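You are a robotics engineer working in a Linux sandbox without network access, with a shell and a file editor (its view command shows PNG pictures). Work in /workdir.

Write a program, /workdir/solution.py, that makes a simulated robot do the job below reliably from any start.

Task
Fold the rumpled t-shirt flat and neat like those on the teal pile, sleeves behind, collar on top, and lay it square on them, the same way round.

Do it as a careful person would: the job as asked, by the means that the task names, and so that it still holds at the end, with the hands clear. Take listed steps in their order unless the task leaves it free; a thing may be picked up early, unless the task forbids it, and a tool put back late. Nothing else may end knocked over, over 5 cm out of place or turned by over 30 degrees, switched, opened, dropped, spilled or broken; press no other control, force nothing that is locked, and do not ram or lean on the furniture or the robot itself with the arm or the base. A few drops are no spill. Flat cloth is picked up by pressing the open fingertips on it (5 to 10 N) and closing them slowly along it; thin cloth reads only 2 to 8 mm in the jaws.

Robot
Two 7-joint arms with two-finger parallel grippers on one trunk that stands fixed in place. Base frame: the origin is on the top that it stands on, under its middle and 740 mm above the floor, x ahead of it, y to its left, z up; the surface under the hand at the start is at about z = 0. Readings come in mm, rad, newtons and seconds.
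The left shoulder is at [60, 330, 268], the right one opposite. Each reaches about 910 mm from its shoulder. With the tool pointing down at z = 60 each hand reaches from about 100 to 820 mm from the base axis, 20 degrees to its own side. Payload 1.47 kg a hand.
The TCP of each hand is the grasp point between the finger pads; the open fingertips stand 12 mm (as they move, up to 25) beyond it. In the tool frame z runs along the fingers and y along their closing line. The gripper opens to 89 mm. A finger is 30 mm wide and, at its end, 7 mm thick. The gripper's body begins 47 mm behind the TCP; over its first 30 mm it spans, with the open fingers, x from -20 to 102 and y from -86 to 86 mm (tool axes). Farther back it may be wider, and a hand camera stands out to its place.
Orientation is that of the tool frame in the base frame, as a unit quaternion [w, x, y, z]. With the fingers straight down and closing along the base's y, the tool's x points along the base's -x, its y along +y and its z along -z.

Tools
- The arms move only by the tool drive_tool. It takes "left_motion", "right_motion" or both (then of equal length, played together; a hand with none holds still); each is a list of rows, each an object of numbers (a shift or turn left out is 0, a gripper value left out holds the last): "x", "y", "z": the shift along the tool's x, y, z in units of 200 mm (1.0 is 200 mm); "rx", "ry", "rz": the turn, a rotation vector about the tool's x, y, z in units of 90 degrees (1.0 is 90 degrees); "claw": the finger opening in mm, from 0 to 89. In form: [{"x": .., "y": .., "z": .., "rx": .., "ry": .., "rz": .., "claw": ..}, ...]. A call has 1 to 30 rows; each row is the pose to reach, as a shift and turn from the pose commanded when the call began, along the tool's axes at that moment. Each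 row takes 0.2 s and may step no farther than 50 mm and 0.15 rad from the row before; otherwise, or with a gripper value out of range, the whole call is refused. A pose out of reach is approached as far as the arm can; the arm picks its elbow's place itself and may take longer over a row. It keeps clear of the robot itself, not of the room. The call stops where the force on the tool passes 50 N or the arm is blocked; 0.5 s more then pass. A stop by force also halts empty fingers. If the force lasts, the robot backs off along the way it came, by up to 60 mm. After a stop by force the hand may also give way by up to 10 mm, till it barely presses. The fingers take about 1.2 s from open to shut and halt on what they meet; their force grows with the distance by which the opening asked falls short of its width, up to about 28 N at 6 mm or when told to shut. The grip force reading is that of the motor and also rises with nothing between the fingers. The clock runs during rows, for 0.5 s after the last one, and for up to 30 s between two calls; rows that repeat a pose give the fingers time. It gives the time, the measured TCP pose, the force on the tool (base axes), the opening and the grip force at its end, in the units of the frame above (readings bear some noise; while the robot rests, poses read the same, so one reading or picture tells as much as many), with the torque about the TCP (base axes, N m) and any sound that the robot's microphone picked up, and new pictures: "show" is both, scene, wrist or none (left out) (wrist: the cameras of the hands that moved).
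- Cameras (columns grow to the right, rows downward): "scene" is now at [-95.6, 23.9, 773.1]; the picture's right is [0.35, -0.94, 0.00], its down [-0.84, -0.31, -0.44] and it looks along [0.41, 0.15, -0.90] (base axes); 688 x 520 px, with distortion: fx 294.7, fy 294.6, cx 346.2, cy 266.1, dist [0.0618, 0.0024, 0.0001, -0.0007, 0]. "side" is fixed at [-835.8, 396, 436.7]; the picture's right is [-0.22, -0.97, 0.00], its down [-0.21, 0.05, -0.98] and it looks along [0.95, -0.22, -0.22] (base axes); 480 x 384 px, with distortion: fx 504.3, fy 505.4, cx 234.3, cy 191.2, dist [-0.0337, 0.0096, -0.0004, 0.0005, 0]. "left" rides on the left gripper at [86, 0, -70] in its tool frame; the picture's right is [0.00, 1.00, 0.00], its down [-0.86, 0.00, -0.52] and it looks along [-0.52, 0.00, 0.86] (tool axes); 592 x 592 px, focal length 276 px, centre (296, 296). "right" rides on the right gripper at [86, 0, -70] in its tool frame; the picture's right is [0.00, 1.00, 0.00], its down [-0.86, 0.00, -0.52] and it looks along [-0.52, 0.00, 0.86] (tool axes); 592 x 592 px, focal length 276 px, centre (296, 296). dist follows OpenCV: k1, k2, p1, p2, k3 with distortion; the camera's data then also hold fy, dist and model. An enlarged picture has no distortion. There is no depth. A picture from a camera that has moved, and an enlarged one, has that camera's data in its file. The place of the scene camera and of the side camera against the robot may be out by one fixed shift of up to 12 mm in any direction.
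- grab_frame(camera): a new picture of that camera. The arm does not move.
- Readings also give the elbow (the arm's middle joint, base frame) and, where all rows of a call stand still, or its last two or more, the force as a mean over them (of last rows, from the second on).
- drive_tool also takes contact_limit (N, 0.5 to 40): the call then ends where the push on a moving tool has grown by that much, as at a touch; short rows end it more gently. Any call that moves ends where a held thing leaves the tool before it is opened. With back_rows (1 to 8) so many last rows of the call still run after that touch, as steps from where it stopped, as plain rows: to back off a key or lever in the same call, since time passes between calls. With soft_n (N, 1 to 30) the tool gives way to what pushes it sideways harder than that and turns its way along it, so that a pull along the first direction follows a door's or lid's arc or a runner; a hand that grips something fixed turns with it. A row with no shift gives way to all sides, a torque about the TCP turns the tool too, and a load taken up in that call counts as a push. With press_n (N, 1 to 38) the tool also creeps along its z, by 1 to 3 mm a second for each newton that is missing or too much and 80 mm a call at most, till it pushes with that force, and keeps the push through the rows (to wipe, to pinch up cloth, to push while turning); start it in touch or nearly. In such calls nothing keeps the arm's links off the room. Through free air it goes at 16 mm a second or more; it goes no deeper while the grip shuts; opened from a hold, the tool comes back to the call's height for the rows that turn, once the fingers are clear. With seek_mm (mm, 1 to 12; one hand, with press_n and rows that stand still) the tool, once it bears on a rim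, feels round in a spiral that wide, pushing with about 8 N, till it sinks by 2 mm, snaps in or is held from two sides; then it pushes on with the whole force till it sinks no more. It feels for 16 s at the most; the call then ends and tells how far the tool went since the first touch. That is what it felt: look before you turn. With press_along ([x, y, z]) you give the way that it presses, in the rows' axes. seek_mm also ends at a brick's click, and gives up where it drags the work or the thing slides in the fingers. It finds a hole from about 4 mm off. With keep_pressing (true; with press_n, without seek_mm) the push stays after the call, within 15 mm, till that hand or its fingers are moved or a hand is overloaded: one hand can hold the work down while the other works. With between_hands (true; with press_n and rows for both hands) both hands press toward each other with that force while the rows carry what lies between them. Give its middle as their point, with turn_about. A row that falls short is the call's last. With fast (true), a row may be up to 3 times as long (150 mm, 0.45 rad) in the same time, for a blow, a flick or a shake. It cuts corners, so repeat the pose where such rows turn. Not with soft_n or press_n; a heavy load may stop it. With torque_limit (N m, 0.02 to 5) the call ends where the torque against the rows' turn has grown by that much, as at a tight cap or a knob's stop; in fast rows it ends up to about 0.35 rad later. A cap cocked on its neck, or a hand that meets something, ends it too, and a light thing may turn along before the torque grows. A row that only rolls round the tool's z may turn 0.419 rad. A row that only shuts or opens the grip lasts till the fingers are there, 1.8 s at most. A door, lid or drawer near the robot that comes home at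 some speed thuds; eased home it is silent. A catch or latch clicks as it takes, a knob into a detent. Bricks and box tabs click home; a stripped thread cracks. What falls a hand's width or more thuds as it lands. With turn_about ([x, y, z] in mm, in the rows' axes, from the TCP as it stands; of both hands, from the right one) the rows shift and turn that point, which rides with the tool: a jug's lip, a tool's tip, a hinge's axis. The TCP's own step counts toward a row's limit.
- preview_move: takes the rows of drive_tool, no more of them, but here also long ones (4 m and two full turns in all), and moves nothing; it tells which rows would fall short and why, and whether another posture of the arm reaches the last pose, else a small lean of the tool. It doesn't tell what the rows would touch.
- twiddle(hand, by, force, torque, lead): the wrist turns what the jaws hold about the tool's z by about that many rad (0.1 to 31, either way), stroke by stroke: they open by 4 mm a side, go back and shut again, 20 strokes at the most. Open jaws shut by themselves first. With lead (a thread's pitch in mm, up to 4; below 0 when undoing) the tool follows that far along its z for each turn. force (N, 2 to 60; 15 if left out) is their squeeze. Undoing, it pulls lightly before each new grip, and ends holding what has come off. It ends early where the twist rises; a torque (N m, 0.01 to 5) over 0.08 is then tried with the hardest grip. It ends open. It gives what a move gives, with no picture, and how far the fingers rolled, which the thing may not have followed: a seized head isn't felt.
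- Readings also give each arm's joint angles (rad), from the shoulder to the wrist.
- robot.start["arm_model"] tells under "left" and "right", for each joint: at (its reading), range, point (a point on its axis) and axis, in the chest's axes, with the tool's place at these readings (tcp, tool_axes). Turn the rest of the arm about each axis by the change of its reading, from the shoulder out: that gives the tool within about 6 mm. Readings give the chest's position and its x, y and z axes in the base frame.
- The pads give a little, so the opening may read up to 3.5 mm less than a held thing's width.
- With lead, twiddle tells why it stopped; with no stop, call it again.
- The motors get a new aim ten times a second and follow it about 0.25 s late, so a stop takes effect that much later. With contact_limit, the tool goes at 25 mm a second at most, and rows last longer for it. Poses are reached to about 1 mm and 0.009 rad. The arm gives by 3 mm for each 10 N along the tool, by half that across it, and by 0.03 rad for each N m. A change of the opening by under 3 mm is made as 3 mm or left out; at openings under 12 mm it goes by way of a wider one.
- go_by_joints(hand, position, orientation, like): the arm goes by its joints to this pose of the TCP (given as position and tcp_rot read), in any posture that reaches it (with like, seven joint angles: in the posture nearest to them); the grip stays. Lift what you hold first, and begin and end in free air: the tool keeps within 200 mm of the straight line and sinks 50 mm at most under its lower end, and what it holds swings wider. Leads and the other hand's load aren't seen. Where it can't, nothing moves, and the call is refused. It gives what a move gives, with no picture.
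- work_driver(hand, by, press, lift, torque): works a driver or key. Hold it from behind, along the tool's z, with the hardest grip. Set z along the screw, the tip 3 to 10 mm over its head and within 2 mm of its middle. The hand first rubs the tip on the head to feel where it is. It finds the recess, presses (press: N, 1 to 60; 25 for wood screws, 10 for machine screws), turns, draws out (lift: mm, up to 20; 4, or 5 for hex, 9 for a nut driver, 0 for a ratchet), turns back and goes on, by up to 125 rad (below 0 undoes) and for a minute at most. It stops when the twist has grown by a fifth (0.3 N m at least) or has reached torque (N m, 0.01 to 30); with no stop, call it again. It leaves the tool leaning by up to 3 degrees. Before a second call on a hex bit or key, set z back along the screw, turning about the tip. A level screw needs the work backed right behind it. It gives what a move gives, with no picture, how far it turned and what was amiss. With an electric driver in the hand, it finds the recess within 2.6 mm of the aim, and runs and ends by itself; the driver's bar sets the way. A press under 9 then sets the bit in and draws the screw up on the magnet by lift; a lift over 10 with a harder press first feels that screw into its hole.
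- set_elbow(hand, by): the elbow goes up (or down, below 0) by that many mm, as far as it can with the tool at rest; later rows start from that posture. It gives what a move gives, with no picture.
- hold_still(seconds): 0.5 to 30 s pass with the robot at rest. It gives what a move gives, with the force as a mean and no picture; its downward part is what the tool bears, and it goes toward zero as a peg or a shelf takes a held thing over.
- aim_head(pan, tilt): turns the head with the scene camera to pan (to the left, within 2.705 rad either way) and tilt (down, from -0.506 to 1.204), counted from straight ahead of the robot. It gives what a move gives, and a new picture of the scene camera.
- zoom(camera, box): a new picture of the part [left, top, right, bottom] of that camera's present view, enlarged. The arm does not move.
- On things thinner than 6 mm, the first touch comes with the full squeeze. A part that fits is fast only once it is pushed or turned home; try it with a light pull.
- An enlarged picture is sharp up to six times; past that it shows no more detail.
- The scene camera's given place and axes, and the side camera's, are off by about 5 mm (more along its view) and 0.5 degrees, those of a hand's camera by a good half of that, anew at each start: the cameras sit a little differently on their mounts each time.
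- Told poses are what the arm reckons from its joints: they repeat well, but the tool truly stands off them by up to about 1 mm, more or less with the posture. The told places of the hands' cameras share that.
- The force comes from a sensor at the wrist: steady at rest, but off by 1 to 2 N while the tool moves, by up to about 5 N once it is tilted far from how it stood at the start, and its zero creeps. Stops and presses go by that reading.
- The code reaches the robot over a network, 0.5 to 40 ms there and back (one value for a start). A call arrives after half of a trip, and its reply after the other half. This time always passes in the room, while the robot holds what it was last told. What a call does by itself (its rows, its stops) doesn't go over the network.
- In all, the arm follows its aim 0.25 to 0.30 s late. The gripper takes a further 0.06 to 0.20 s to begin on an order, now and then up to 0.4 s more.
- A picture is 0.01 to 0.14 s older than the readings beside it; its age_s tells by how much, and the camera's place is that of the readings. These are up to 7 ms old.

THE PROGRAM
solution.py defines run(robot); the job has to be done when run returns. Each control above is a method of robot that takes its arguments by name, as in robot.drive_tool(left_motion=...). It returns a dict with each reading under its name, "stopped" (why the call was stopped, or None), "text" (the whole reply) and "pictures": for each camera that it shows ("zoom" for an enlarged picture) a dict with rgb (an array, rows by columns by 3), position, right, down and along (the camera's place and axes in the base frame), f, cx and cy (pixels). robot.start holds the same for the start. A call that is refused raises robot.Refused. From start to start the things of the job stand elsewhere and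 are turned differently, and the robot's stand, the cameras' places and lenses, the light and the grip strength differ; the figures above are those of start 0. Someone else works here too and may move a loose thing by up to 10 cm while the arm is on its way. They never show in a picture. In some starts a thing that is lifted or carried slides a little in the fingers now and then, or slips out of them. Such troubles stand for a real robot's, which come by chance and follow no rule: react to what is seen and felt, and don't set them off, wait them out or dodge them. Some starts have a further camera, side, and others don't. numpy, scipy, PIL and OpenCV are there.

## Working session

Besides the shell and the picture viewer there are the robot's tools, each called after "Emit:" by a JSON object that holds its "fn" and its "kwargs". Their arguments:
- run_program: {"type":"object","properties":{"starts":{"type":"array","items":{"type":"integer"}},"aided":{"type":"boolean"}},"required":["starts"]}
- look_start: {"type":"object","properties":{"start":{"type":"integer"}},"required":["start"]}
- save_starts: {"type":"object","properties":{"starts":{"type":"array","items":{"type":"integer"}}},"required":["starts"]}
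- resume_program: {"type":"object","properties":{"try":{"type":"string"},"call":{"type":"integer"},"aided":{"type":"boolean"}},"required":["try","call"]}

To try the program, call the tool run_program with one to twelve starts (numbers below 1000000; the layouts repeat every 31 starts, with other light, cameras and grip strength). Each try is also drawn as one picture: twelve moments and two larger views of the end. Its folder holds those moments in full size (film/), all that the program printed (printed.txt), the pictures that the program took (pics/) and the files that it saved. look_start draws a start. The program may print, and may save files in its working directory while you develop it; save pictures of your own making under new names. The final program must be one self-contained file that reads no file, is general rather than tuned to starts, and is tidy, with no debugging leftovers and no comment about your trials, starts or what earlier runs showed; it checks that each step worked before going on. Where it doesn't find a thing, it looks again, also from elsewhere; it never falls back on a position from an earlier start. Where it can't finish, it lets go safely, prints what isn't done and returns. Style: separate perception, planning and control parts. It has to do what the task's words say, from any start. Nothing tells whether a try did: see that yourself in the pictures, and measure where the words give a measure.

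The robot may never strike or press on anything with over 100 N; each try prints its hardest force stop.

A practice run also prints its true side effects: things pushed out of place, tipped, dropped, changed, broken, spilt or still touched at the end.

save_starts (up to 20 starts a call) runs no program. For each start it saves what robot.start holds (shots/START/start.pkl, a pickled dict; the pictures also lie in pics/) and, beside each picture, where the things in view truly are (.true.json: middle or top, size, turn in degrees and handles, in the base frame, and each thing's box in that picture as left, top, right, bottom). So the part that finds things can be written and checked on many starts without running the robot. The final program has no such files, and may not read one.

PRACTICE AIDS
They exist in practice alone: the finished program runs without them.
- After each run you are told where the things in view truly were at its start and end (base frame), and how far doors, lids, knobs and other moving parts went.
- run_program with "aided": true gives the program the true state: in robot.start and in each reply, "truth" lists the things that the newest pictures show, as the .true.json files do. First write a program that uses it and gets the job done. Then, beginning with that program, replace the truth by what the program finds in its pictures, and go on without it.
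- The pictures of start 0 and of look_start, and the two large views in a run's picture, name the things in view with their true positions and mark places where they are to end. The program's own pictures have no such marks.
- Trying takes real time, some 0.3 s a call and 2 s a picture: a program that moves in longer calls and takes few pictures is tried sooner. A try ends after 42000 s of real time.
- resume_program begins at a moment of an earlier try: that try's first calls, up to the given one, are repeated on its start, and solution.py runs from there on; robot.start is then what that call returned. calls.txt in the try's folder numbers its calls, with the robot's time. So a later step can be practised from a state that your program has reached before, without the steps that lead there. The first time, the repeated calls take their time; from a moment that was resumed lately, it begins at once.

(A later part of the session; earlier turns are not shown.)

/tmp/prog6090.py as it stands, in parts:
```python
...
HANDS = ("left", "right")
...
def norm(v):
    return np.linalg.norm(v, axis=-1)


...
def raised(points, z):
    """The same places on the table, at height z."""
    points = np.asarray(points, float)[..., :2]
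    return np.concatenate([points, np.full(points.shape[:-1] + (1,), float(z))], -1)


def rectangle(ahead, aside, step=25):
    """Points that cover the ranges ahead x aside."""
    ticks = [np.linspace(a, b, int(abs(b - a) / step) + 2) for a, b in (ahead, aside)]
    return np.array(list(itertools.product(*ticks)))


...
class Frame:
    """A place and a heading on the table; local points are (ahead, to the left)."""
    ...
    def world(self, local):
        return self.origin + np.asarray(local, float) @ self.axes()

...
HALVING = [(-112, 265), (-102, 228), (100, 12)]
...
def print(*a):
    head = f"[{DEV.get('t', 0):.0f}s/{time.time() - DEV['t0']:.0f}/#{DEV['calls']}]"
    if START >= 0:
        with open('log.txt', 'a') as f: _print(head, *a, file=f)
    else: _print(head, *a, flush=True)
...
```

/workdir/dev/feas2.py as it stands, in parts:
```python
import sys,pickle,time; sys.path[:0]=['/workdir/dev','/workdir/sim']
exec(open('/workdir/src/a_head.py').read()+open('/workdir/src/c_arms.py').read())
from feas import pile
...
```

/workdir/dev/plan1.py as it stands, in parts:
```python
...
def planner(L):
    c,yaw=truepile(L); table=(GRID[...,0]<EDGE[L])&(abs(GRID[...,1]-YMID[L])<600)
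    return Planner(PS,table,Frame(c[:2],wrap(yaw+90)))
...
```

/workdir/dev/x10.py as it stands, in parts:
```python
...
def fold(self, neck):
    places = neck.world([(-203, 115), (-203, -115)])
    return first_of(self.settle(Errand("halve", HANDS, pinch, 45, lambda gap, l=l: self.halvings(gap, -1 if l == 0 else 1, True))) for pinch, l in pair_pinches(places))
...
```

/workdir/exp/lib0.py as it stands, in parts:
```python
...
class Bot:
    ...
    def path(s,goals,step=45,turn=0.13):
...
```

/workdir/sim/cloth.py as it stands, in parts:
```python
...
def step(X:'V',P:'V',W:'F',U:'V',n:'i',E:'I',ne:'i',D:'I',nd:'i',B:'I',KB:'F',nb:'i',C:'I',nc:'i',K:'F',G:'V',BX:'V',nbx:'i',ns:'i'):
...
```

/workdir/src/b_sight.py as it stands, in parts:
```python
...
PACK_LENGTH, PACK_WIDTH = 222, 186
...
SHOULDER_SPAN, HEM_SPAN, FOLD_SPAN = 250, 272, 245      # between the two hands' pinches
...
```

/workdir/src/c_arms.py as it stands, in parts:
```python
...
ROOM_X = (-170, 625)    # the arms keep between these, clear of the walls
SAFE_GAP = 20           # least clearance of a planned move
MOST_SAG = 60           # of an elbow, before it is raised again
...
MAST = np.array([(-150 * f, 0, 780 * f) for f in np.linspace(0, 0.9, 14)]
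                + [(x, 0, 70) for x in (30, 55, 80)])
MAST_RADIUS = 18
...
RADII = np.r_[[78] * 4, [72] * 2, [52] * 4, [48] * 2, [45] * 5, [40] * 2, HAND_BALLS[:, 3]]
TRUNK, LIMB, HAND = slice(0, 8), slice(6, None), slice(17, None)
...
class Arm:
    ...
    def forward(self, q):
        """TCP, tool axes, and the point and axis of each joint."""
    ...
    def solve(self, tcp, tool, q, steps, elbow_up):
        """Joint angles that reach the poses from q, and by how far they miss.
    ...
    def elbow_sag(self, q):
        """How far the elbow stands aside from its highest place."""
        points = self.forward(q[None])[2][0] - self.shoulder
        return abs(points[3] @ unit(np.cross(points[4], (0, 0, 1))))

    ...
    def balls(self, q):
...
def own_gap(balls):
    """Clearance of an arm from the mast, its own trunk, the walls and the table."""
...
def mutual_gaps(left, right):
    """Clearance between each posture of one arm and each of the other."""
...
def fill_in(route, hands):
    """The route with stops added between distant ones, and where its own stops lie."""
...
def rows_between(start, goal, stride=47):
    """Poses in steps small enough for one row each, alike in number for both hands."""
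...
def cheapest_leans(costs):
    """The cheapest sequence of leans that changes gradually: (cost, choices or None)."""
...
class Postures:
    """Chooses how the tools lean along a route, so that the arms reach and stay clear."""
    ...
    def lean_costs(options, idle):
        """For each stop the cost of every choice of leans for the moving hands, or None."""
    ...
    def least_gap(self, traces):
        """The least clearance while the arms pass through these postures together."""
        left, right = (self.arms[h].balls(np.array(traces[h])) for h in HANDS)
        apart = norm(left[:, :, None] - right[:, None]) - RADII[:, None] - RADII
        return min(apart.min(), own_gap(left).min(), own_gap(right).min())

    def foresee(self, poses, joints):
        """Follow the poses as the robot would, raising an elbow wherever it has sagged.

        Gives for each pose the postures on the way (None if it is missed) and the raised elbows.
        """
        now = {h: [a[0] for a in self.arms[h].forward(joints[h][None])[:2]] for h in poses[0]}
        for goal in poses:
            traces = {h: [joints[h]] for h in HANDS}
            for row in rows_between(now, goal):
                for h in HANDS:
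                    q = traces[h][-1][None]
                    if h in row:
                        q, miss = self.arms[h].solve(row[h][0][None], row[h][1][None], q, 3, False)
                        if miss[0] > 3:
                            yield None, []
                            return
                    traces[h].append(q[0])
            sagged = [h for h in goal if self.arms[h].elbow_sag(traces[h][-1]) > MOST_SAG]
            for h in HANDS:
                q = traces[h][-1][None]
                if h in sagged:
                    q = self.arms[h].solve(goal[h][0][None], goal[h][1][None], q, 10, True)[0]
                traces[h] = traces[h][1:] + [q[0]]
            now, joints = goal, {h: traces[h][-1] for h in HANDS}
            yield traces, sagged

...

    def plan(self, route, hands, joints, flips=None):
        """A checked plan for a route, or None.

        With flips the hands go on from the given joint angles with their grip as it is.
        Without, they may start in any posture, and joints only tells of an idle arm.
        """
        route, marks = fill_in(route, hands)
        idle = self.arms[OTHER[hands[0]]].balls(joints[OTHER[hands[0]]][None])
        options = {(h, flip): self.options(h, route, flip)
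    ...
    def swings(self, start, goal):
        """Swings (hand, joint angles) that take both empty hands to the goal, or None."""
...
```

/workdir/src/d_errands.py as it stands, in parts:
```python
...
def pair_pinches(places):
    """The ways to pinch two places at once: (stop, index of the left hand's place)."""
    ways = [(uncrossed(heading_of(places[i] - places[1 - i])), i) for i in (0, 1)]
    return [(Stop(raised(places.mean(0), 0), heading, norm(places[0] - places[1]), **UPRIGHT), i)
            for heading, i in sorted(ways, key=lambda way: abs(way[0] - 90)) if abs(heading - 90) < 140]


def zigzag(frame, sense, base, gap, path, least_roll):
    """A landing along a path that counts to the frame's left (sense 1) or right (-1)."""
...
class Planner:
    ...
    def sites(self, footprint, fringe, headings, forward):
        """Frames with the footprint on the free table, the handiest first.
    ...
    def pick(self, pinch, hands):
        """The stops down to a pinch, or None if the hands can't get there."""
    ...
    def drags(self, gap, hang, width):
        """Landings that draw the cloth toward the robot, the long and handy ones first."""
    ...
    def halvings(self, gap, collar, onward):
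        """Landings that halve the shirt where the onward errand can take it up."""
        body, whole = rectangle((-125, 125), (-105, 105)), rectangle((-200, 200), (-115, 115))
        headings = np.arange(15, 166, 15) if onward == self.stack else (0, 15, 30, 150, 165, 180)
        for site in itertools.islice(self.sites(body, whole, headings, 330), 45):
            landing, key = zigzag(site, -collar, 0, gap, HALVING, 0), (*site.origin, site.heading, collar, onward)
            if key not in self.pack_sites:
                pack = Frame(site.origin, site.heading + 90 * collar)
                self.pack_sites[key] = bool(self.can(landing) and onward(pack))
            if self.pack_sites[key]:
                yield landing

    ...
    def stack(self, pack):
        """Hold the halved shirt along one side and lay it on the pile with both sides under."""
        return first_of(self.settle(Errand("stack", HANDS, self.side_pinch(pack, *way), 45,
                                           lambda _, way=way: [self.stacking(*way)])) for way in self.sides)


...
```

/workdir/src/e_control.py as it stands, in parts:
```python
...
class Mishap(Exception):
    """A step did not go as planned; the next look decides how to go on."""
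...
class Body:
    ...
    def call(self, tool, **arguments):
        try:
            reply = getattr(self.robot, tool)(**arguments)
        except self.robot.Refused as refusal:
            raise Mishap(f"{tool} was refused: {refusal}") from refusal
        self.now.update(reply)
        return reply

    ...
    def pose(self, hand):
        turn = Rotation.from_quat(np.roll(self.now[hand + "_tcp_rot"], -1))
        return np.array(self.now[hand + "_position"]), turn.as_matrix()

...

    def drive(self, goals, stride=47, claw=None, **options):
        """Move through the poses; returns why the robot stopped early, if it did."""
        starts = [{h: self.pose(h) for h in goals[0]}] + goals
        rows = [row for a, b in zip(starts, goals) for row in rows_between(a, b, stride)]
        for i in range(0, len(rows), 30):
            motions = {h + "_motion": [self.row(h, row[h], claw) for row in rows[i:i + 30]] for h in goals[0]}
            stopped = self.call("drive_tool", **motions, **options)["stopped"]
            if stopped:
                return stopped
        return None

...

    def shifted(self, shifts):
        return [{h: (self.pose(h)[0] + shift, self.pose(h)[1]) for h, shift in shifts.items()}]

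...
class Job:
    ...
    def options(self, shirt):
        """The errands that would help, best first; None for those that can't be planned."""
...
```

```bash
cd /workdir; cat dev/cover.py dev/plan1.py dev/whyfail.py; cat dev/runmock.py; cat dev/log.sh; ls sim; wc -l sim/*
```

```text
import sys; sys.path.insert(0,'/workdir/dev'); from plan1 import *
def mid(e): return Frame((e.landing[0].centre[:2]*100+e.landing[-3].centre[:2]*112)/212,e.landing[0].heading+90*e.collar)
def show(e): return e and f"{mid(e).origin.round()} {e.landing[0].heading:.0f}"
for L in (range(int(sys.argv[1]),31,2) if len(sys.argv)==2 else map(int,sys.argv[2:])):
    P=planner(L); out=[]
    if not P.sides: print(L,'no sides'); continue
    t=time.time(); l=next(P.drags(275,412,390),None); site=Frame(l[2].centre[:2],l[2].heading); depth=norm(l[0].centre[:2]-site.origin)
    out.append(f"drag {site.origin.round()} {site.heading} d{depth:.0f} {time.time()-t:.0f}s")
    far=site.world([(125,35-depth),(-125,35-depth)]); out.append('flip '+str(bool(P.lay(far,False))))
    for c in(-1,1):
        t=time.time(); d=min(depth+100,397)-20; fold=Frame(site.world((0,-d+205)),site.heading+90*c)
        e=P.halve(fold,P.stack); txt='direct'
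        if not e:
            e=P.halve(fold,P.turn); txt='TURN'
        out.append(f"{txt} {show(e)} {time.time()-t:.0f}s")
    print(L,EDGE[L],P.pile.origin.round(),round(P.pile.heading),' | '.join(out),flush=True)
import sys,pickle,time,os; os.environ['OMP_NUM_THREADS']='1'; sys.path[:0]=['/workdir/dev','/workdir/sim']
import glob; exec(''.join(open(f).read() for f in sorted(glob.glob('/workdir/src/*.py'))))
from feas import pile as truepile
from mock import EDGE,YMID
st=pickle.load(open('/workdir/shots/0/start.pkl','rb')); PS=Postures(st)
def planner(L):
    c,yaw=truepile(L); table=(GRID[...,0]<EDGE[L])&(abs(GRID[...,1]-YMID[L])<600)
    return Planner(PS,table,Frame(c[:2],wrap(yaw+90)))
def why(route,hands=HANDS):
    r,m=fill_in(route,hands); out=[]
    O={(h,f):PS.options(h,r,f) for h in hands for f in(0,1)}
    print('marks',m)
    for k,v in O.items(): print(k,[len(o[0]) for o in v])
    for fl in(0,1):
        for fr in(0,1):
            a,b=O['left',fl],O['right',fr]
            print(fl,fr,[int(mutual_gaps(x[5],y[5]).max()) if len(x[0]) and len(y[0]) else None for x,y in zip(a,b)], PS.leans({'left':a,'right':b},None)[0] if all(len(o[0]) for o in a+b) else '')
if __name__=='__main__':
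  for L in map(int,sys.argv[1:]):
    P=planner(L); print(L,P.pile,P.sides)
    body, sleeves = rectangle((-170, 170), (-120, 120)), rectangle((-255, 255), (-70, 70))
    for site in itertools.islice(P.sites(np.r_[body, sleeves], (90, 75, 105, 60, 120)), 6):
        for sense in(1,-1):
            t=time.time(); l=zigzag(site, sense, 0, 250, HALVING, (-30, 0, 30)); a=PS.plan(l,HANDS,PS.rest); b=P.stack(Frame(site.origin, site.heading + 90 * sense))
            print(site.origin.round(),site.heading,sense,bool(a),bool(b),round(time.time()-t,1))
import sys; sys.path.insert(0,'/workdir/dev'); from plan1 import *
def reason(route):
    r,m=fill_in(route,HANDS); O={(h,f):PS.options(h,r,f) for h in HANDS for f in(0,1)}
    def name(k): return str(np.searchsorted(m,k))+('' if k in m else '-')
    bad={k:[name(i) for i,o in enumerate(v) if not len(o[0])] for k,v in O.items()}
    for h in HANDS:
        if bad[h,0] and bad[h,1]: return f'{h[0]}:'+'/'.join(','.join(dict.fromkeys(bad[h,f])) for f in(0,1))
    out=[]
    for fl in(0,1):
        for fr in(0,1):
            if bad['left',fl] or bad['right',fr]: continue
            g=[mutual_gaps(x[5],y[5]).max() for x,y in zip(O['left',fl],O['right',fr])]
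            if min(g)<SAFE_GAP: out.append(f'{fl}{fr}gap{min(g):.0f}@{name(int(np.argmin(g)))}'); continue
            c=PS.lean_costs({'left':O['left',fl],'right':O['right',fr]},None)
            if not cheapest_leans(c)[1]: out.append(f'{fl}{fr}dp'); continue
            out.append(f'{fl}{fr}track')
    p=PS.plan(route,HANDS,PS.rest)
    if p: return 'OK' if all(PS.swings(e,PS.rest) is not None for e in(p.first,p.last)) else 'swing'
    return ' '.join(out)
for L in map(int,sys.argv[1:]):
    P=planner(L); print('L',L,P.pile,P.sides,EDGE[L])
    body, sleeves = rectangle((-170, 170), (-120, 120)), rectangle((-255, 255), (-70, 70))
    for site in itertools.islice(P.sites(np.r_[body, sleeves], (90, 75, 105, 60, 120)), 7):
        for sense in(1,-1):
            pack=Frame(site.origin, site.heading + 90 * sense); out=[reason(zigzag(site, sense, 0, 250, HALVING, 0))]
            for hand,side in P.sides:
                pinch = Stop(raised(pack.world((np.mean(SIDE_PINCHES), side * SIDE_LINE)), 0), uncrossed(pack.heading + 90 - 90 * SIDE[hand]), np.ptp(SIDE_PINCHES), **UPRIGHT)
                above = replace(pinch, centre=pinch.centre + (0, 0, 170), gap=240); pick = [above] + [replace(pinch, centre=pinch.centre + (0, 0, z)) for z in (70, 15)]
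                landing=P.stacking(hand,side); hover=landing[0]; lift=replace(hover, centre=raised(pinch.centre, 330), heading=pinch.heading)
                out.append(f'[{hand[0]}{side} {pinch.heading:.0f}>{hover.heading:.0f}] '+reason(pick+[lift]+landing))
            print(' ',site.origin.round(),site.heading,sense,' | '.join(out))
import sys,os,time,subprocess,traceback; os.environ['OMP_NUM_THREADS']='1'; sys.path[:0]=['/workdir/sim']
from mock import *; import ctl
def load(extra=()):
    import types,glob
    m=types.ModuleType('prog'); sys.modules['prog']=m
    src=''.join(open(f).read() for f in sorted(glob.glob('/workdir/src/*.py'))+list(extra))
    open(f'/tmp/prog{os.getpid()}.py','w').write(src); exec(compile(src,f'/tmp/prog{os.getpid()}.py','exec'),m.__dict__); return m
if __name__=='__main__':
    start=int(sys.argv[1]); kw=eval('dict('+(sys.argv[2] if len(sys.argv)>2 else '')+')')
    P=load(["/workdir/dev/overlay.py"]+sys.argv[3:]); P.ROUNDS=kw.pop('rounds',8); kw.pop('cheat',0)
    P.PILE_OUTLINE=[(99,0),(103,30),(114,56),(100,94),(-114,94),(-114,0)]; P.NECK_OUTLINE=[(0,0),(4,30),(15,56),(-17,146)]
    m=Mock(start,aided=True,**{'lg':13,**kw}); m.check=lambda:None; d=f'/tmp/mock{start}'; os.system(f'rm -rf {d}; mkdir {d}'); P.DEV['dir']=d; P.DEV['hook']=lambda tag:m.shot(tag)
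    _l=P.Job.options
    def options(self,shirt): m.shot('look',True); return _l(self,shirt)
    P.Job.options=options
    try: P.run(m)
    except BaseException: traceback.print_exc()
    m.shot('end',True); print(m.score()); m.save(f'/workdir/view/m{start}.png',8,250)
#!/bin/bash
r=$1; shift
for s in "$@"; do echo "=== $s"; grep -v "held\|truth\|print_in\| None$\|changed by as much\|pinched" /workdir/runs/${r}_start$s/log.txt | sed 's/np.float64//g; s/array//g; s/F=\[[^]]*\]//g; s/\.0\b//g; s/  */ /g; s/(.left., .right.)//; s/\/[0-9]*\/#/#/; s/{.*}$//; s/shirt (picture \([0-9]*\)) at .* area/pic\1 area/' | cut -c1-150; done
__pycache__
cache
cloth.py
ctl.py
d1.py
d2.py
ideal.py
jit.py
mock.py
p0.py
s1.py
s2.py
s3.py
s4.py
t0.py
      0 sim/__pycache__
      0 sim/cache
    168 sim/cloth.py
     72 sim/ctl.py
     16 sim/d1.py
     34 sim/d2.py
     36 sim/ideal.py
    165 sim/jit.py
    266 sim/mock.py
     11 sim/p0.py
     13 sim/s1.py
     10 sim/s2.py
     16 sim/s3.py
     15 sim/s4.py
      9 sim/t0.py
    831 totalwc: sim/__pycache__: Is a directory
wc: sim/cache: Is a directory
```

```bash
cd /workdir; cat > dev/why2.py <<'EOF'
import sys; sys.path.insert(0,'/workdir/dev'); from plan1 import *
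def reason(route):
    r,m=fill_in(route,HANDS); O={(h,f):PS.options(h,r,f) for h in HANDS for f in(0,1)}
    def name(k): return str(np.searchsorted(m,k))+('' if k in m else '-')
    bad={k:[name(i) for i,o in enumerate(v) if not len(o[0])] for k,v in O.items()}
    for h in HANDS:
        if bad[h,0] and bad[h,1]: return f'{h[0]}:'+'/'.join(','.join(dict.fromkeys(bad[h,f])) for f in(0,1))
    out=[]
    for fl in(0,1):
        for fr in(0,1):
            if bad['left',fl] or bad['right',fr]: continue
            g=[mutual_gaps(x[5],y[5]).max() for x,y in zip(O['left',fl],O['right',fr])]
            if min(g)<SAFE_GAP: out.append(f'{fl}{fr}gap{min(g):.0f}@{name(int(np.argmin(g)))}'); continue
            c=PS.lean_costs({'left':O['left',fl],'right':O['right',fr]},None)
            if not c or not cheapest_leans(c)[1]: out.append(f'{fl}{fr}dp'); continue
            out.append(f'{fl}{fr}track')
    p=PS.plan(route,HANDS,PS.rest)
    if p: return 'OK' if all(PS.swings(e,PS.rest) is not None for e in(p.first,p.last)) else 'swing'
    return ' '.join(out)
if __name__=='__main__':
  for L in map(int,sys.argv[1:]):
    P=planner(L); print('L',L,P.pile,P.sides,EDGE[L])
    body, whole = rectangle((-125, 125), (-105, 105)), rectangle((-200, 200), (-115, 115))
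    for site in itertools.islice(P.sites(body, whole, (0,15,30,150,165,180), 330), 14):
        for collar in (1,-1):
            pack=Frame(site.origin, site.heading + 90 * collar); out=[reason(zigzag(site, -collar, 0, 250, HALVING, 0))]
            if out[0]=='OK':
                out.append('stack %s'%bool(P.stack(pack))); fold=Frame(pack.world((14 - PACK_LENGTH / 2, 0)), pack.heading)
                out.append('picks '+str([(round(p.heading),bool(P.pick(p,HANDS))) for p,_ in pair_pinches(fold.world([(0, FOLD_SPAN / 2), (0, -FOLD_SPAN / 2)]))]))
            print(' ',site.origin.round(),site.heading,collar,' | '.join(out),flush=True)
EOF
timeout 500 python dev/why2.py 3 12
```

```text
L 3 Frame(origin=array([270., 149.]), heading=-172.0) [('left', 1), ('right', 1)] 450
  [ 292. -128.] 15 1 OK | stack False | picks [(15, True), (195, True)]
  [ 292. -128.] 15 -1 OK | stack True | picks [(15, True), (195, True)]
  [ 273. -147.] 30 1 OK | stack False | picks [(30, True), (210, True)]
  [ 273. -147.] 30 -1 OK | stack False | picks [(30, True), (210, True)]
  [ 273. -206.] 150 1 swing
  [ 273. -206.] 150 -1 00gap-29@3 01gap-29@3 10gap-29@3 11gap-29@3
  [ 311. -167.] 0 1 OK | stack False | picks [(180, True), (0, False)]
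  [ 311. -167.] 0 -1 OK | stack False | picks [(0, True), (180, True)]
  [ 292. -186.] 165 1 swing
  [ 292. -186.] 165 -1 00gap-14@3 01gap-14@3 10gap-1@3 11gap-1@3
  [ 273. -461.] 30 1 l:2-,2,3/2-,2,3
  [ 273. -461.] 30 -1 r:2,3/2,3
  [ 273. -422.] 30 1 l:2-,2,3/2-,2,3
  [ 273. -422.] 30 -1 r:2,3,4/2,3,4
  [ 292. -481.] 15 1 l:2-,2,3,4/2-,2,3,4
  [ 292. -481.] 15 -1 l:0,1/0,1
  [ 235. -481.] 30 1 l:2-,2,3/2-,2,3
  [ 235. -481.] 30 -1 r:2,3/2,3
  [ 311. -520.] 0 1 l:2-,2,3,4/2-,2,3,4
  [ 311. -520.] 0 -1 l:0,1,2-/0,1,2-
  [ 311. -520.] 180 1 l:0,1/0,1
  [ 311. -520.] 180 -1 l:2-,2,3,4/2-,2,3,4
  [ 254. -500.] 15 1 l:2-,2,3,4/2-,2,3,4
  [ 254. -500.] 15 -1 l:0,1/0,1
  [ 197. -481.] 30 1 l:2-,2,3/2-,2,3
  [ 197. -481.] 30 -1 r:2,3/3
  [ 216. -500.] 15 1 l:2-,2,3,4/2-,2,3,4
  [ 216. -500.] 15 -1 l:0,1/0,1
L 12 Frame(origin=array([249., 135.]), heading=152.0) [('left', 1), ('left', -1), ('right', 1), ('right', -1)] 450
  [ 273. -206.] 150 1 swing
  [ 273. -206.] 150 -1 00gap-29@3 01gap-29@3 10gap-29@3 11gap-29@3
  [ 292. -147.] 15 1 OK | stack True | picks [(15, True), (195, True)]
  [ 292. -147.] 15 -1 OK | stack False | picks [(15, True), (195, True)]
  [ 311. -167.] 0 1 OK | stack True | picks [(180, True), (0, False)]
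  [ 311. -167.] 0 -1 OK | stack True | picks [(0, True), (180, True)]
  [ 292. -186.] 165 1 swing
  [ 292. -186.] 165 -1 00gap-14@3 01gap-14@3 10gap-1@3 11gap-1@3
  [ 273. -461.] 30 1 l:2-,2,3/2-,2,3
  [ 273. -461.] 30 -1 r:2,3/2,3
  [ 273. -422.] 30 1 l:2-,2,3/2-,2,3
  [ 273. -422.] 30 -1 r:2,3,4/2,3,4
  [ 292. -481.] 15 1 l:2-,2,3,4/2-,2,3,4
  [ 292. -481.] 15 -1 l:0,1/0,1
  [ 273. -500.] 30 1 l:2-,2,3,4/2-,2,3,4
  [ 273. -500.] 30 -1 l:0,1/0,1
  [ 292. -520.] 15 1 l:2-,2,3,4/2-,2,3,4
  [ 292. -520.] 15 -1 l:0,1,2-/0,1,2-
  [ 235. -481.] 30 1 l:2-,2,3/2-,2,3
  [ 235. -481.] 30 -1 r:2,3/2,3
  [ 311. -520.] 0 1 l:2-,2,3,4/2-,2,3,4
  [ 311. -520.] 0 -1 l:0,1,2-/0,1,2-
  [ 311. -520.] 180 1 l:0,1/0,1
  [ 311. -520.] 180 -1 l:2-,2,3,4/2-,2,3,4
  [ 254. -500.] 15 1 l:2-,2,3,4/2-,2,3,4
  [ 254. -500.] 15 -1 l:0,1/0,1
  [ 273. -520.] 150 1 01gap-32@2- 11gap-15@0
  [ 273. -520.] 150 -1 l:2,3/2,3
```

```bash
cd /workdir; cat > dev/why3.py <<'EOF'
import sys; sys.path.insert(0,'/workdir/dev'); from why2 import *
for L in map(int,sys.argv[1:]):
    P=planner(L); l=next(P.drags(275,412,390),None); site=Frame(l[2].centre[:2],l[2].heading); depth=norm(l[0].centre[:2]-site.origin)
    print(L,'drag',site,depth)
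    for c in(-1,1):
        d=min(depth+100,397)-20; fold=Frame(site.world((0,-d+205)),site.heading+90*c); print(' fold',fold)
        for pinch,lp in pair_pinches(fold.world([(0, FOLD_SPAN / 2), (0, -FOLD_SPAN / 2)])):
            collar=1 if lp else -1; pick=P.pick(pinch,HANDS); print('  pinch',pinch.heading,collar,bool(pick))
            if not pick: continue
            for onward in (P.stack,P.turn):
              for landing in itertools.islice(P.halvings(245,collar,onward),3):
                hover = replace(landing[0], gap=pinch.gap)
                lift = replace(hover, centre=raised(pinch.centre, min(hover.centre[2], 330)), heading=pinch.heading)
                print('    ',onward.__name__,landing[0].centre.round(),landing[0].heading,reason(pick+[lift,hover]+landing))
EOF
timeout 550 python dev/why3.py 3 12
```

```text
3 drag Frame(origin=array([ 178.        , -186.41509434]), heading=90) 297.0
 fold Frame(origin=array([ 350.        , -186.41509434]), heading=0)
  pinch 90.0 -1 True
     stack [ 321. -236.  265.] 15 00track 10track
     turn [ 321. -236.  265.] 15 00track 10track
     turn [ 329. -244.  265.] 30 00track 10track
     turn [ 311. -279.  265.] 0 00dp 10dp
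 fold Frame(origin=array([ 350.        , -186.41509434]), heading=180)
  pinch 90.0 1 True
     stack [ 218. -206.  265.] 90 OK
     stack [ 218. -245.  265.] 90 OK
     stack [ 180. -206.  265.] 90 OK
     turn [263. -19. 265.] 15 OK
     turn [217. -50. 265.] 30 00track 10track
     turn [ 217. -303.  265.] 150 00track 01track 10track 11track
12 drag Frame(origin=array([ 178.        , -225.66037736]), heading=90) 297.0
 fold Frame(origin=array([ 350.        , -225.66037736]), heading=0)
  pinch 90.0 -1 True
     turn [ 321. -255.  265.] 15 00dp 10dp
     turn [ 311. -279.  265.] 0 00dp 10dp
 fold Frame(origin=array([ 350.        , -225.66037736]), heading=180)
  pinch 90.0 1 True
     stack [ 218. -245.  265.] 90 OK
     stack [ 218. -285.  265.] 90 OK
     stack [ 180. -245.  265.] 90 OK
     turn [ 217. -303.  265.] 150 00track 01track 10track 11track
     turn [263. -39. 265.] 15 00track 10track
     turn [ 263. -295.  265.] 165 OK
```

```bash
cd /workdir; cat > dev/why4.py <<'EOF'
import sys; sys.path.insert(0,'/workdir/dev'); from why2 import *
import plan1
def track(self, poses, joints):
    for k, (traces, sag) in enumerate(self.foresee(poses, joints)):
        if traces is None: print('       miss at',k,{h:poses[k][h][0].round() for h in poses[k]},{h:joints[h].round(2) for h in HANDS}); return k,joints
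        if self.least_gap(traces) < SAFE_GAP - 5:
            l,r=(self.arms[h].balls(np.array(traces[h])) for h in HANDS); ap=norm(l[:, :, None] - r[:, None]) - RADII[:, None] - RADII
            print('       gap at',k,len(poses),{h:poses[k][h][0].round() for h in poses[k]},'mut',ap.min().round(),np.unravel_index(ap.argmin(),ap.shape),'own',own_gap(l).round(),own_gap(r).round()); return k, joints
        joints = {h: traces[h][-1] for h in HANDS}
    return len(poses), joints
for L in map(int,sys.argv[1:]):
    P=planner(L); l=next(P.drags(275,412,390),None); site=Frame(l[2].centre[:2],l[2].heading); depth=norm(l[0].centre[:2]-site.origin)
    for c in(-1,):
        d=min(depth+100,397)-20; fold=Frame(site.world((0,-d+205)),site.heading+90*c); print(' fold',fold)
        for pinch,lp in pair_pinches(fold.world([(0, FOLD_SPAN / 2), (0, -FOLD_SPAN / 2)])):
            collar=1 if lp else -1; pick=P.pick(pinch,HANDS); print('  pinch',pinch.heading,collar,bool(pick))
            for landing in list(itertools.islice(P.halvings(245,collar,P.turn),2)):
                hover = replace(landing[0], gap=pinch.gap)
                lift = replace(hover, centre=raised(pinch.centre, min(hover.centre[2], 330)), heading=pinch.heading)
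                t=Postures.track; Postures.track=track
                print('    ',landing[0].centre.round(),landing[0].heading,reason(pick+[lift,hover]+landing)); Postures.track=t
EOF
timeout 550 python dev/why4.py 3 | cut -c1-260
```

```text
 fold Frame(origin=array([ 350.        , -186.41509434]), heading=0)
  pinch 90.0 -1 True
       gap at 5 15 {'left': array([392., -92., 290.]), 'right': array([ 293., -305.,  288.])} mut 56.0 (np.int64(4), np.int64(20), np.int64(19)) own [130. 130. 130. 131. 131.] [53. 35. 18.  3. 24.]
       gap at 5 15 {'left': array([386., -89., 289.]), 'right': array([ 293., -305.,  288.])} mut 65.0 (np.int64(3), np.int64(27), np.int64(25)) own [129. 129. 129. 129. 129. 129.] [49. 34. 21. 10.  1. 24.]
       gap at 5 15 {'left': array([396., -83., 288.]), 'right': array([ 293., -305.,  288.])} mut 47.0 (np.int64(1), np.int64(25), np.int64(25)) own [131. 131. 131. 131. 132. 132.] [49. 34. 21. 10.  1. 24.]
       gap at 5 15 {'left': array([398., -95., 289.]), 'right': array([ 293., -305.,  288.])} mut 50.0 (np.int64(0), np.int64(20), np.int64(19)) own [132. 132. 132. 129. 129.] [60. 40. 20. -0. 24.]
       gap at 5 15 {'left': array([391., -80., 287.]), 'right': array([ 293., -305.,  288.])} mut 51.0 (np.int64(0), np.int64(25), np.int64(25)) own [118. 125. 129. 128. 128.] [53. 35. 18.  3. 24.]
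     [ 321. -236.  265.] 15 00track 10track
       gap at 11 15 {'left': array([363., -58., 109.]), 'right': array([ 162., -180.,  106.])} mut 67.0 (np.int64(3), np.int64(27), np.int64(25)) own [132. 132. 132. 132.] [17. 14. 14. 53.]
       gap at 11 15 {'left': array([360., -52., 108.]), 'right': array([ 159., -175.,  107.])} mut 67.0 (np.int64(4), np.int64(27), np.int64(25)) own [133. 133. 133. 133. 133.] [11.  1. -7. -5. 67.]
       gap at 11 15 {'left': array([364., -50., 108.]), 'right': array([ 162., -180.,  106.])} mut 49.0 (np.int64(3), np.int64(25), np.int64(25)) own [135. 135. 135. 135.] [15. 10.  8. 53.]
       gap at 11 15 {'left': array([372., -53., 107.]), 'right': array([ 159., -175.,  107.])} mut 51.0 (np.int64(0), np.int64(25), np.int64(25)) own [136. 133. 129. 126. 126.] [  8.  -3. -13. -14.  67.]
       gap at 11 15 {'left': array([367., -55., 108.]), 'right': array([ 155., -178.,  108.])} mut 92.0 (np.int64(3), np.int64(27), np.int64(25)) own [119. 125. 132. 136. 136. 136.] [  1. -23. -43. -62. -71.  27.]
     [ 329. -244.  265.] 30 00track 10track
```

```bash
cd /workdir; python - <<'EOF'
import re
s=open('dev/why4.py').read()
s=s.replace("'own',own_gap(l).round(),own_gap(r).round())","'own',parts(r),traces['right'][-2].round(2),traces['right'][-1].round(2))")
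s=s.replace("def track(","""def parts(balls):
    mast = norm(balls[:, LIMB, None] - MAST) - RADII[LIMB, None] - MAST_RADIUS
    trunk = norm(balls[:, HAND, None] - balls[:, None, TRUNK]) - RADII[HAND, None] - RADII[TRUNK]
    walls = np.minimum(balls[..., 0] - ROOM_X[0], ROOM_X[1] - balls[..., 0]) - RADII
    return dict(mast=mast.min((1,2)).round(),trunk=trunk.min((1,2)).round(),wall=walls.min(1).round())
def track(""")
open('dev/why4.py','w').write(s)
EOF
timeout 550 python dev/why4.py 3 | sed 's/array//g; s/np.int64//g; s/  */ /g' | cut -c1-420
```

```text
 fold Frame(origin=([ 350. , -186.41509434]), heading=0)
 pinch 90.0 -1 True
 gap at 5 15 {'left': ([392., -92., 290.]), 'right': ([ 293., -305., 288.])} mut 56.0 ((4), (20), (19)) own {'mast': ([219., 216., 214., 212., 272.]), 'trunk': ([174., 157., 141., 125., 125.]), 'wall': ([53., 35., 18., 3., 24.])} [ 0.04 -0.64 0.28 2.42 -0.16 1.62 -0.88] [ 0.41 -0.61 0. 2.41 -0.28 1.66 -0.71]
 gap at 5 15 {'left': ([386., -89., 289.]), 'right': ([ 293., -305., 288.])} mut 65.0 ((3), (27), (25)) own {'mast': ([218., 214., 211., 209., 207., 272.]), 'trunk': ([177., 163., 149., 137., 124., 125.]), 'wall': ([49., 34., 21., 10., 1., 24.])} [ 0.01 -0.65 0.3 2.42 -0.15 1.61 -0.89] [ 0.41 -0.61 0. 2.41 -0.28 1.66 -0.71]
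 gap at 5 15 {'left': ([396., -83., 288.]), 'right': ([ 293., -305., 288.])} mut 47.0 ((1), (25), (25)) own {'mast': ([218., 214., 211., 209., 207., 272.]), 'trunk': ([177., 163., 149., 137., 124., 125.]), 'wall': ([49., 34., 21., 10., 1., 24.])} [ 0.01 -0.65 0.3 2.42 -0.15 1.61 -0.89] [ 0.41 -0.61 0. 2.41 -0.28 1.66 -0.71]
 gap at 5 15 {'left': ([398., -95., 289.]), 'right': ([ 293., -305., 288.])} mut 50.0 ((0), (20), (19)) own {'mast': ([210., 205., 202., 200., 272.]), 'trunk': ([170., 154., 138., 123., 125.]), 'wall': ([60., 40., 20., -0., 24.])} [-0.03 -0.66 0.33 2.42 -0.13 1.61 -0.91] [ 0.41 -0.61 0. 2.41 -0.28 1.66 -0.71]
 gap at 5 15 {'left': ([391., -80., 287.]), 'right': ([ 293., -305., 288.])} mut 51.0 ((0), (25), (25)) own {'mast': ([219., 216., 214., 212., 272.]), 'trunk': ([174., 157., 141., 125., 125.]), 'wall': ([53., 35., 18., 3., 24.])} [ 0.04 -0.64 0.28 2.42 -0.16 1.62 -0.88] [ 0.41 -0.61 0. 2.41 -0.28 1.66 -0.71]
 [ 321. -236. 265.] 15 00track 10track
 gap at 11 15 {'left': ([363., -58., 109.]), 'right': ([ 162., -180., 106.])} mut 67.0 ((3), (27), (25)) own {'mast': ([207., 185., 150., 150.]), 'trunk': ([69., 64., 69., 77.]), 'wall': ([17., 14., 14., 53.])} [ 0.14 -0.57 0.51 2.87 0.53 1.29 -0.33] [ 0.63 -0.51 0. 2.89 0.31 1.19 -0.12]
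 gap at 11 15 {'left': ([360., -52., 108.]), 'right': ([ 159., -175., 107.])} mut 67.0 ((4), (27), (25)) own {'mast': ([207., 195., 165., 135., 135.]), 'trunk': ([69., 63., 65., 76., 87.]), 'wall': ([11., 1., -7., -5., 67.])} [ 0.16 -0.61 0.71 2.82 0.47 1.29 -0.07] [ 0.85 -0.48 0. 2.84 0.14 1.18 0.24]
 gap at 11 15 {'left': ([364., -50., 108.]), 'right': ([ 162., -180., 106.])} mut 49.0 ((3), (25), (25)) own {'mast': ([195., 185., 150., 150.]), 'trunk': ([67., 62., 67., 77.]), 'wall': ([15., 10., 8., 53.])} [ 0.07 -0.59 0.59 2.86 0.56 1.31 -0.37] [ 0.63 -0.51 0. 2.89 0.31 1.19 -0.12]
 gap at 11 15 {'left': ([372., -53., 107.]), 'right': ([ 159., -175., 107.])} mut 51.0 ((0), (25), (25)) own {'mast': ([195., 195., 165., 135., 135.]), 'trunk': ([67., 61., 63., 75., 87.]), 'wall': ([ 8., -3., -13., -14., 67.])} [ 0.09 -0.64 0.78 2.81 0.51 1.31 -0.11] [ 0.85 -0.48 0. 2.84 0.14 1.18 0.24]
 gap at 11 15 {'left': ([367., -55., 108.]), 'right': ([ 155., -178., 108.])} mut 92.0 ((3), (27), (25)) own {'mast': ([205., 208., 184., 160., 137., 137.]), 'trunk': ([66., 53., 45., 44., 49., 63.]), 'wall': ([ 1., -23., -43., -62., -71., 27.])} [ 0.27 -0.94 0.71 2.97 0.62 1.29 -0.11] [ 0.92 -0.77 0. 3. 0.09 1.1 0.35]
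 [ 329. -244. 265.] 30 00track 10track
```

```bash
cd /workdir; cp -r src old/src_v4; python - <<'EOF'
s=open('src/c_arms.py').read()
a=s.index("    def foresee(self, poses, joints):"); b=s.index("    def plan(self, route, hands, joints, flips=None):")
s=s[:a]+'''    def step(self, row, joints):
        """The joint angles after a row, moved as the robot would; None if it is missed."""
        moved = {h: self.arms[h].solve(tcp[None], tool[None], joints[h][None], 3, False)
                 for h, (tcp, tool) in row.items()}
        if all(miss[0] < 3 for _, miss in moved.values()):
            return {**joints, **{h: q[0] for h, (q, _) in moved.items()}}
        return None

    def sagged(self, hand, q, share=1):
        """Whether an elbow has to be raised, which is sooner where the arm is near to something."""
        sag = self.arms[hand].elbow_sag(q) / (share * MOST_SAG)
        return sag > 1 or (sag > 0.6 and own_gap(self.arms[hand].balls(q[None]))[0] < 2 * SAFE_GAP)

    def rows_till_sag(self, rows, joints):
        """How many of the rows can be driven before an elbow has to be raised."""
        for k, row in enumerate(rows):
            joints = self.step(row, joints)
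            if joints and any(self.sagged(h, joints[h]) for h in row):
                return k + 1
            if joints is None:
                break
        return len(rows)

    def track(self, poses, joints):
        """How many of the poses are reached clear of everything, and the joint angles there."""
        now = {h: [a[0] for a in self.arms[h].forward(joints[h][None])[:2]] for h in poses[0]}
        for k, goal in enumerate(poses):
            trace = [joints]
            for row in rows_between(now, goal):
                trace.append(self.step(row, trace[-1]))
                if trace[-1] is None:
                    return k, joints
                for h, (tcp, tool) in row.items():
                    if self.sagged(h, trace[-1][h]):
                        q = self.arms[h].solve(tcp[None], tool[None], trace[-1][h][None], 8, True)[0]
                        trace.append({**trace[-1], h: q[0]})
            if self.least_gap({h: [t[h] for t in trace] for h in HANDS}) < SAFE_GAP - 5:
                return k, joints
            now, joints = goal, trace[-1]
        return len(poses), joints

'''+s[b:]
open('src/c_arms.py','w').write(s)
s=open('src/e_control.py').read()
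a=s.index("    def drive(self, goals"); b=s.index("    def shifted(self")
s=s[:a]+'''    def rows_through(self, goals, stride):
        starts = [{h: self.pose(h) for h in goals[0]}] + goals
        return [row for a, b in zip(starts, goals) for row in rows_between(a, b, stride)]

    def drive(self, goals, stride=47, claw=None, **options):
        """Move through the poses; returns why the robot stopped early, if it did."""
        rows = self.rows_through(goals, stride)
        motions = {h + "_motion": [self.row(h, row[h], claw) for row in rows[:30]] for h in goals[0]}
        stopped = self.call("drive_tool", **motions, **options)["stopped"]
        return stopped if stopped or len(rows) <= 30 else self.drive(rows[30:], stride, claw, **options)

    def follow(self, goals, stride=47, claw=None):
        """Move through the poses with the elbows kept up, and make sure of arriving."""
        if all(norm(self.pose(h)[0] - tcp) < 2 and np.allclose(self.pose(h)[1], tool, atol=0.03)
               for goal in goals for h, (tcp, tool) in goal.items()):
            return
        rows = self.rows_through(goals, stride)
        while rows:
            count = self.postures.rows_till_sag(rows, self.joints())
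            stopped = self.drive(rows[:count], stride, claw)
            if stopped or any(norm(self.pose(h)[0] - tcp) > 15 for h, (tcp, _) in rows[count - 1].items()):
                raise Mishap(stopped or "an arm fell short")
            for hand in goals[0]:
                if self.postures.sagged(hand, self.joints()[hand], 0.75):
                    self.call("set_elbow", hand=hand, by=150)
            rows = rows[count:]

'''+s[b:]
open('src/e_control.py','w').write(s)
s=open('src/d_errands.py').read()
s=s.replace("else (0, 15, 30, 150, 165, 180)","else (0, 15, 30, 45, 135, 150, 165, 180)")
open('src/d_errands.py','w').write(s)
EOF
(timeout 570 python dev/cover.py 0 3 4 5 22 > /tmp/c0.txt 2>&1 &  timeout 570 python dev/cover.py 0 12 14 18 6 > /tmp/c1.txt 2>&1; wait); cat /tmp/c0.txt /tmp/c1.txt; grep -h -A3 set_elbow runs/011_start29/calls.txt | head -20
```

```text
3 450 [270. 149.] -172 drag [ 178. -186.] 90 d297 1s | flip True | direct [ 273. -147.] 30 13s | direct [ 330. -206.] 90 1s
4 450 [285. 296.] 174 drag [178. -29.] 90 d297 1s | flip True | direct [ 273. -108.] 30 26s | direct [330. -49.] 90 1s
5 450 [205. 143.] 167 drag [ 178. -206.] 90 d297 1s | flip True | direct [ 273. -147.] 30 14s | direct [ 330. -226.] 90 1s
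22 450 [285. 154.] 178 drag [ 178. -167.] 90 d297 1s | flip True | TURN None 42s | direct [ 330. -186.] 90 1s
12 450 [249. 135.] 152 drag [ 178. -226.] 90 d297 1s | flip True | TURN None 44s | direct [ 330. -245.] 90 1s
14 450 [226.  59.] 159 drag [ 178. -304.] 90 d297 1s | flip True | TURN None 26s | direct [ 330. -304.] 90 2s
18 450 [231. 139.] 164 drag [ 178. -206.] 90 d297 1s | flip True | TURN None 29s | direct [ 330. -226.] 90 1s
6 450 [206. 101.] -159 drag [ 178. -245.] 90 d297 1s | flip True | direct [ 273. -147.] 30 10s | direct [ 330. -245.] 90 1s
58 117.2 s set_elbow
59 118.7 s go_by_joints
60 120.3 s go_by_joints
61 122.2 s go_by_joints
--
106 212.3 s set_elbow
107 214.3 s drive_tool
108 215.4 s set_elbow
109 216.7 s drive_tool
110 218.0 s aim_head
111 218.0 s zoom
--
113 221.8 s set_elbow
114 225.3 s drive_tool
115 226.7 s drive_tool
116 228.4 s drive_tool
--
190 361.5 s set_elbow
191 362.9 s drive_tool
192 363.9 s set_elbow
```

```bash
cd /workdir; cat > dev/why5.py <<'EOF'
import sys; sys.path.insert(0,'/workdir/dev'); from why2 import *
for L in map(int,sys.argv[1:]):
    P=planner(L); l=next(P.drags(275,412,390),None); site=Frame(l[2].centre[:2],l[2].heading); depth=norm(l[0].centre[:2]-site.origin)
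    d=min(depth+100,397)-20; fold=Frame(site.world((0,-d+205)),site.heading-90); print(L,P.pile,P.sides,' fold',fold)
    (pinch,lp),=pair_pinches(fold.world([(0, FOLD_SPAN / 2), (0, -FOLD_SPAN / 2)])); collar=1 if lp else -1; pick=P.pick(pinch,HANDS)
    body, whole = rectangle((-125, 125), (-105, 105)), rectangle((-200, 200), (-115, 115))
    for s in itertools.islice(P.sites(body, whole, (0,15,30,45,60,120,135,150,165,180), 330), 22):
        if abs(s.origin[1])>400: continue
        landing=zigzag(s, -collar, 0, 245, HALVING, 0); hover = replace(landing[0], gap=pinch.gap)
        lift = replace(hover, centre=raised(pinch.centre, min(hover.centre[2], 330)), heading=pinch.heading)
        r=reason(pick+[lift,hover]+landing); out=[r]
        if r=='OK':
            pack=Frame(s.origin, s.heading + 90 * collar); out.append('stack %s'%bool(P.stack(pack))); f2=Frame(pack.world((14 - PACK_LENGTH / 2, 0)), pack.heading)
            for p,lp2 in pair_pinches(f2.world([(0, FOLD_SPAN / 2), (0, -FOLD_SPAN / 2)])):
                c2=1 if lp2 else -1
                if c2==collar: continue
                pk=P.pick(p,HANDS); out.append(f'pick {p.heading:.0f} {bool(pk)}')
                if pk:
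                    for ld in itertools.islice(P.halvings(245,c2,P.stack),2):
                        hv=ld[0]; lf=replace(hv, centre=raised(p.centre, 265), heading=p.heading); out.append(reason(pk+[lf,hv]+ld))
        print('  ',s.origin.round(),s.heading,' | '.join(out),flush=True)
EOF
(timeout 570 python dev/why5.py 22 14 > /tmp/c0.txt 2>&1 &  timeout 570 python dev/why5.py 12 18 > /tmp/c1.txt 2>&1; wait); cat /tmp/c0.txt /tmp/c1.txt
```

```text
22 Frame(origin=array([285., 154.]), heading=178.0) [('left', 1), ('right', 1), ('right', -1)]  fold Frame(origin=array([ 350.        , -166.79245283]), heading=0)
   [ 292. -206.] 120 OK | stack False
   [ 292. -245.] 120 OK | stack False
   [ 273. -206.] 135 10gap13@8 11gap16@8
   [ 292. -128.] 15 00track 10track
   [ 254. -226.] 120 OK | stack False
   [ 292. -285.] 120 10gap1@8 11gap2@8
   [ 273. -245.] 135 10gap-17@8 11gap-17@8
   [ 273. -206.] 150 10gap-30@8 11gap-30@8
   [ 311. -167.] 0 00track 10track
   [ 292. -186.] 165 10gap1@8 11gap1@8
   [ 292. -324.] 120 10gap-34@8 11gap-34@8
   [ 254. -265.] 120 10gap-7@8 11gap-4@8
   [ 292. -343.] 60 r:7,8/7,8
   [ 235. -206.] 135 10gap1@8 11gap7@8
   [ 292. -304.] 60 r:7,8,9/7,8,9
   [ 292. -383.] 60 r:7,8/7,8
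   [ 216. -226.] 120 OK | stack False
14 Frame(origin=array([226.,  59.]), heading=159.0) [('left', 1), ('left', -1), ('right', 1), ('right', -1)]  fold Frame(origin=array([ 350.       , -304.1509434]), heading=0)
   [ 292. -343.] 60 r:7,8/7,8
   [ 292. -324.] 120 10gap-34@8 11gap-34@8
   [ 292. -383.] 60 r:7,8/7,8
   [ 254. -226.] 150 10gap-50@8 11gap-50@8
   [ 273. -383.] 45 r:7,8,9/7,8,9
12 Frame(origin=array([249., 135.]), heading=152.0) [('left', 1), ('left', -1), ('right', 1), ('right', -1)]  fold Frame(origin=array([ 350.        , -225.66037736]), heading=0)
   [ 292. -265.] 120 10gap10@8 11gap13@8
   [ 273. -226.] 135 10gap1@8 11gap3@8
   [ 273. -206.] 150 10gap-30@8 11gap-30@8
   [ 292. -304.] 120 10gap-16@8 11gap-16@8
   [ 292. -147.] 15 00dp 10dp
   [ 254. -245.] 120 10gap6@8 11gap13@8
   [ 254. -186.] 135 OK | stack False | pick -45 True | r:4-/4-,4,5,6,7-,7,8 | r:4-/4-,7-,7,8
   [ 311. -167.] 0 00dp 10dp
   [ 292. -186.] 165 10gap1@8 11gap1@8
   [ 292. -343.] 60 r:7,8/7,8
   [ 273. -265.] 135 10gap-36@8 11gap-36@8
   [ 235. -226.] 135 10gap-12@8 11gap-11@8
   [ 292. -304.] 60 r:7,8,9/7,8,9
   [ 292. -383.] 60 r:7,8/7,8
   [ 292. -343.] 120 10gap-50@8 11gap-50@8
   [ 216. -226.] 120 OK | stack False
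   [ 254. -285.] 120 10gap-20@8 11gap-20@8
18 Frame(origin=array([231., 139.]), heading=164.0) [('left', 1), ('left', -1), ('right', 1), ('right', -1)]  fold Frame(origin=array([ 350.        , -206.03773585]), heading=0)
   [ 292. -245.] 120 OK | stack False
   [ 273. -226.] 135 10gap1@8 11gap3@8
   [ 292. -285.] 120 10gap1@8 11gap2@8
   [ 292. -128.] 15 00dp 10dp
   [ 254. -245.] 120 10gap6@8 11gap13@8
   [ 273. -206.] 150 10gap-30@8 11gap-30@8
   [ 311. -167.] 0 00dp 10dp
   [ 292. -186.] 165 10gap1@8 11gap1@8
   [ 292. -324.] 120 10gap-34@8 11gap-34@8
   [ 292. -343.] 60 r:7,8/7,8
   [ 235. -206.] 120 OK | stack False
   [ 273. -265.] 135 10gap-36@8 11gap-36@8
   [ 235. -206.] 135 10gap1@8 11gap7@8
   [ 292. -304.] 60 r:7,8,9/7,8,9
   [ 292. -383.] 60 r:7,8/7,8
   [ 254. -285.] 120 10gap-20@8 11gap-20@8
```

```bash
cd /workdir; for r in 002_start1 004_start7 005_start7 006_start7 007_start7 008_start7 009_start7 010_start7 011_start7 011_start29 011_start1 011_start3; do echo -n "$r: "; ls runs/$r | tr '\n' ' ' | cut -c1-80; echo; tail -1 runs/$r/calls.txt; (tail -1 runs/$r/log.txt || tail -2 runs/$r/printed.txt) 2>/dev/null | cut -c1-100; done
```

```text
002_start1: pics 

004_start7: calls.txt film film.png pics printed.txt solution.py 

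16 15.2 s grab_frame
   truth {'centre': [213.0, 123.0, 26.0], 'corners': [[301.0, 21.0, 7.0], [260.0, 228.0, 8.0], [107.
   truth {'centre': [213.0, 123.0, 26.0], 'corners': [[301.0, 21.0, 7.0], [260.0, 228.0, 8.0], [107.
005_start7: calls.txt film film.png pics printed.txt solution.py 

16 17.5 s grab_frame
head pan, tilt: [-0.002, 0.801]
   truth {'centre': [312.0, 55.0, 464.0], 'corners': [[391.0, 62.0, 498.0], [278.0, 122.0, 471.0], [
006_start7: calls.txt film film.png pics printed.txt solution.py 

19 21.1 s grab_frame
   truth {'centre': [312.0, 55.0, 464.0], 'corners': [[391.0, 62.0, 498.0], [278.0, 122.0, 471.0], [
   truth {'centre': [312.0, 55.0, 464.0], 'corners': [[391.0, 62.0, 498.0], [278.0, 122.0, 471.0], [
007_start7: 001_hang_scene.pkl 001_hang_scene.png 002_hang_right.pkl 002_hang_right.png 003_

42 40.6 s grab_frame
   T [[440.0, 137.0, 212.0], [454.0, 178.0, 179.0], [412.0, 269.0, 392.0], [397.0, 261.0, 431.0]] ne
008_start7: 001_crumple_left.pkl 001_crumple_left.png 002_pinched_left.pkl 002_pinched_left.

79 123.6 s grab_frame
   T [[429.0, 241.0, 13.0], [463.0, -19.0, 1.0], [229.0, -107.0, 11.0], [313.0, 29.0, 13.0]] neck [3
009_start7: calls.txt film film.png log.txt pics printed.txt rec.pkl solution.py state 

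38 85.0 s drive_tool
k t 78.3 196 gaps [23, 57, 38] q3 [-0.513, 0.155] short {'left': 1, 'right': 1} ["left joints allow 
010_start7: 001_look.pkl 001_look.png 002_look.pkl 002_look.png 003_look.pkl 003_look.png 00

216 383.6 s drive_tool
[384s/6647] The shirt is not folded on the pile: the shirt would not come out neat
011_start7: 001_look.pkl 001_look.png 002_look.pkl 002_look.png 003_look.pkl 003_look.png 00

189 372.7 s drive_tool
[373s/7042/#189] The shirt is not folded on the pile: the shirt would not come out neat
011_start29: 001_look.pkl 001_look.png 002_look.pkl 002_look.png 003_look.pkl 003_look.png 00

256 441.9 s zoom
[442s/7777/#256] The shirt lies folded on the pile.
011_start1: 001_look.pkl 001_look.png 002_look.pkl 002_look.png 003_look.pkl 003_look.png 00

236 452.2 s zoom
[452s/7990/#236] The shirt lies folded on the pile.
011_start3: 001_look.pkl 001_look.png 002_look.pkl 002_look.png 003_look.pkl 003_look.png 00

230 425.8 s drive_tool
[426s/7268/#230] The shirt is not folded on the pile: the shirt would not come out neattail: cannot open 'runs/002_start1/calls.txt' for reading: No such file or directory
```

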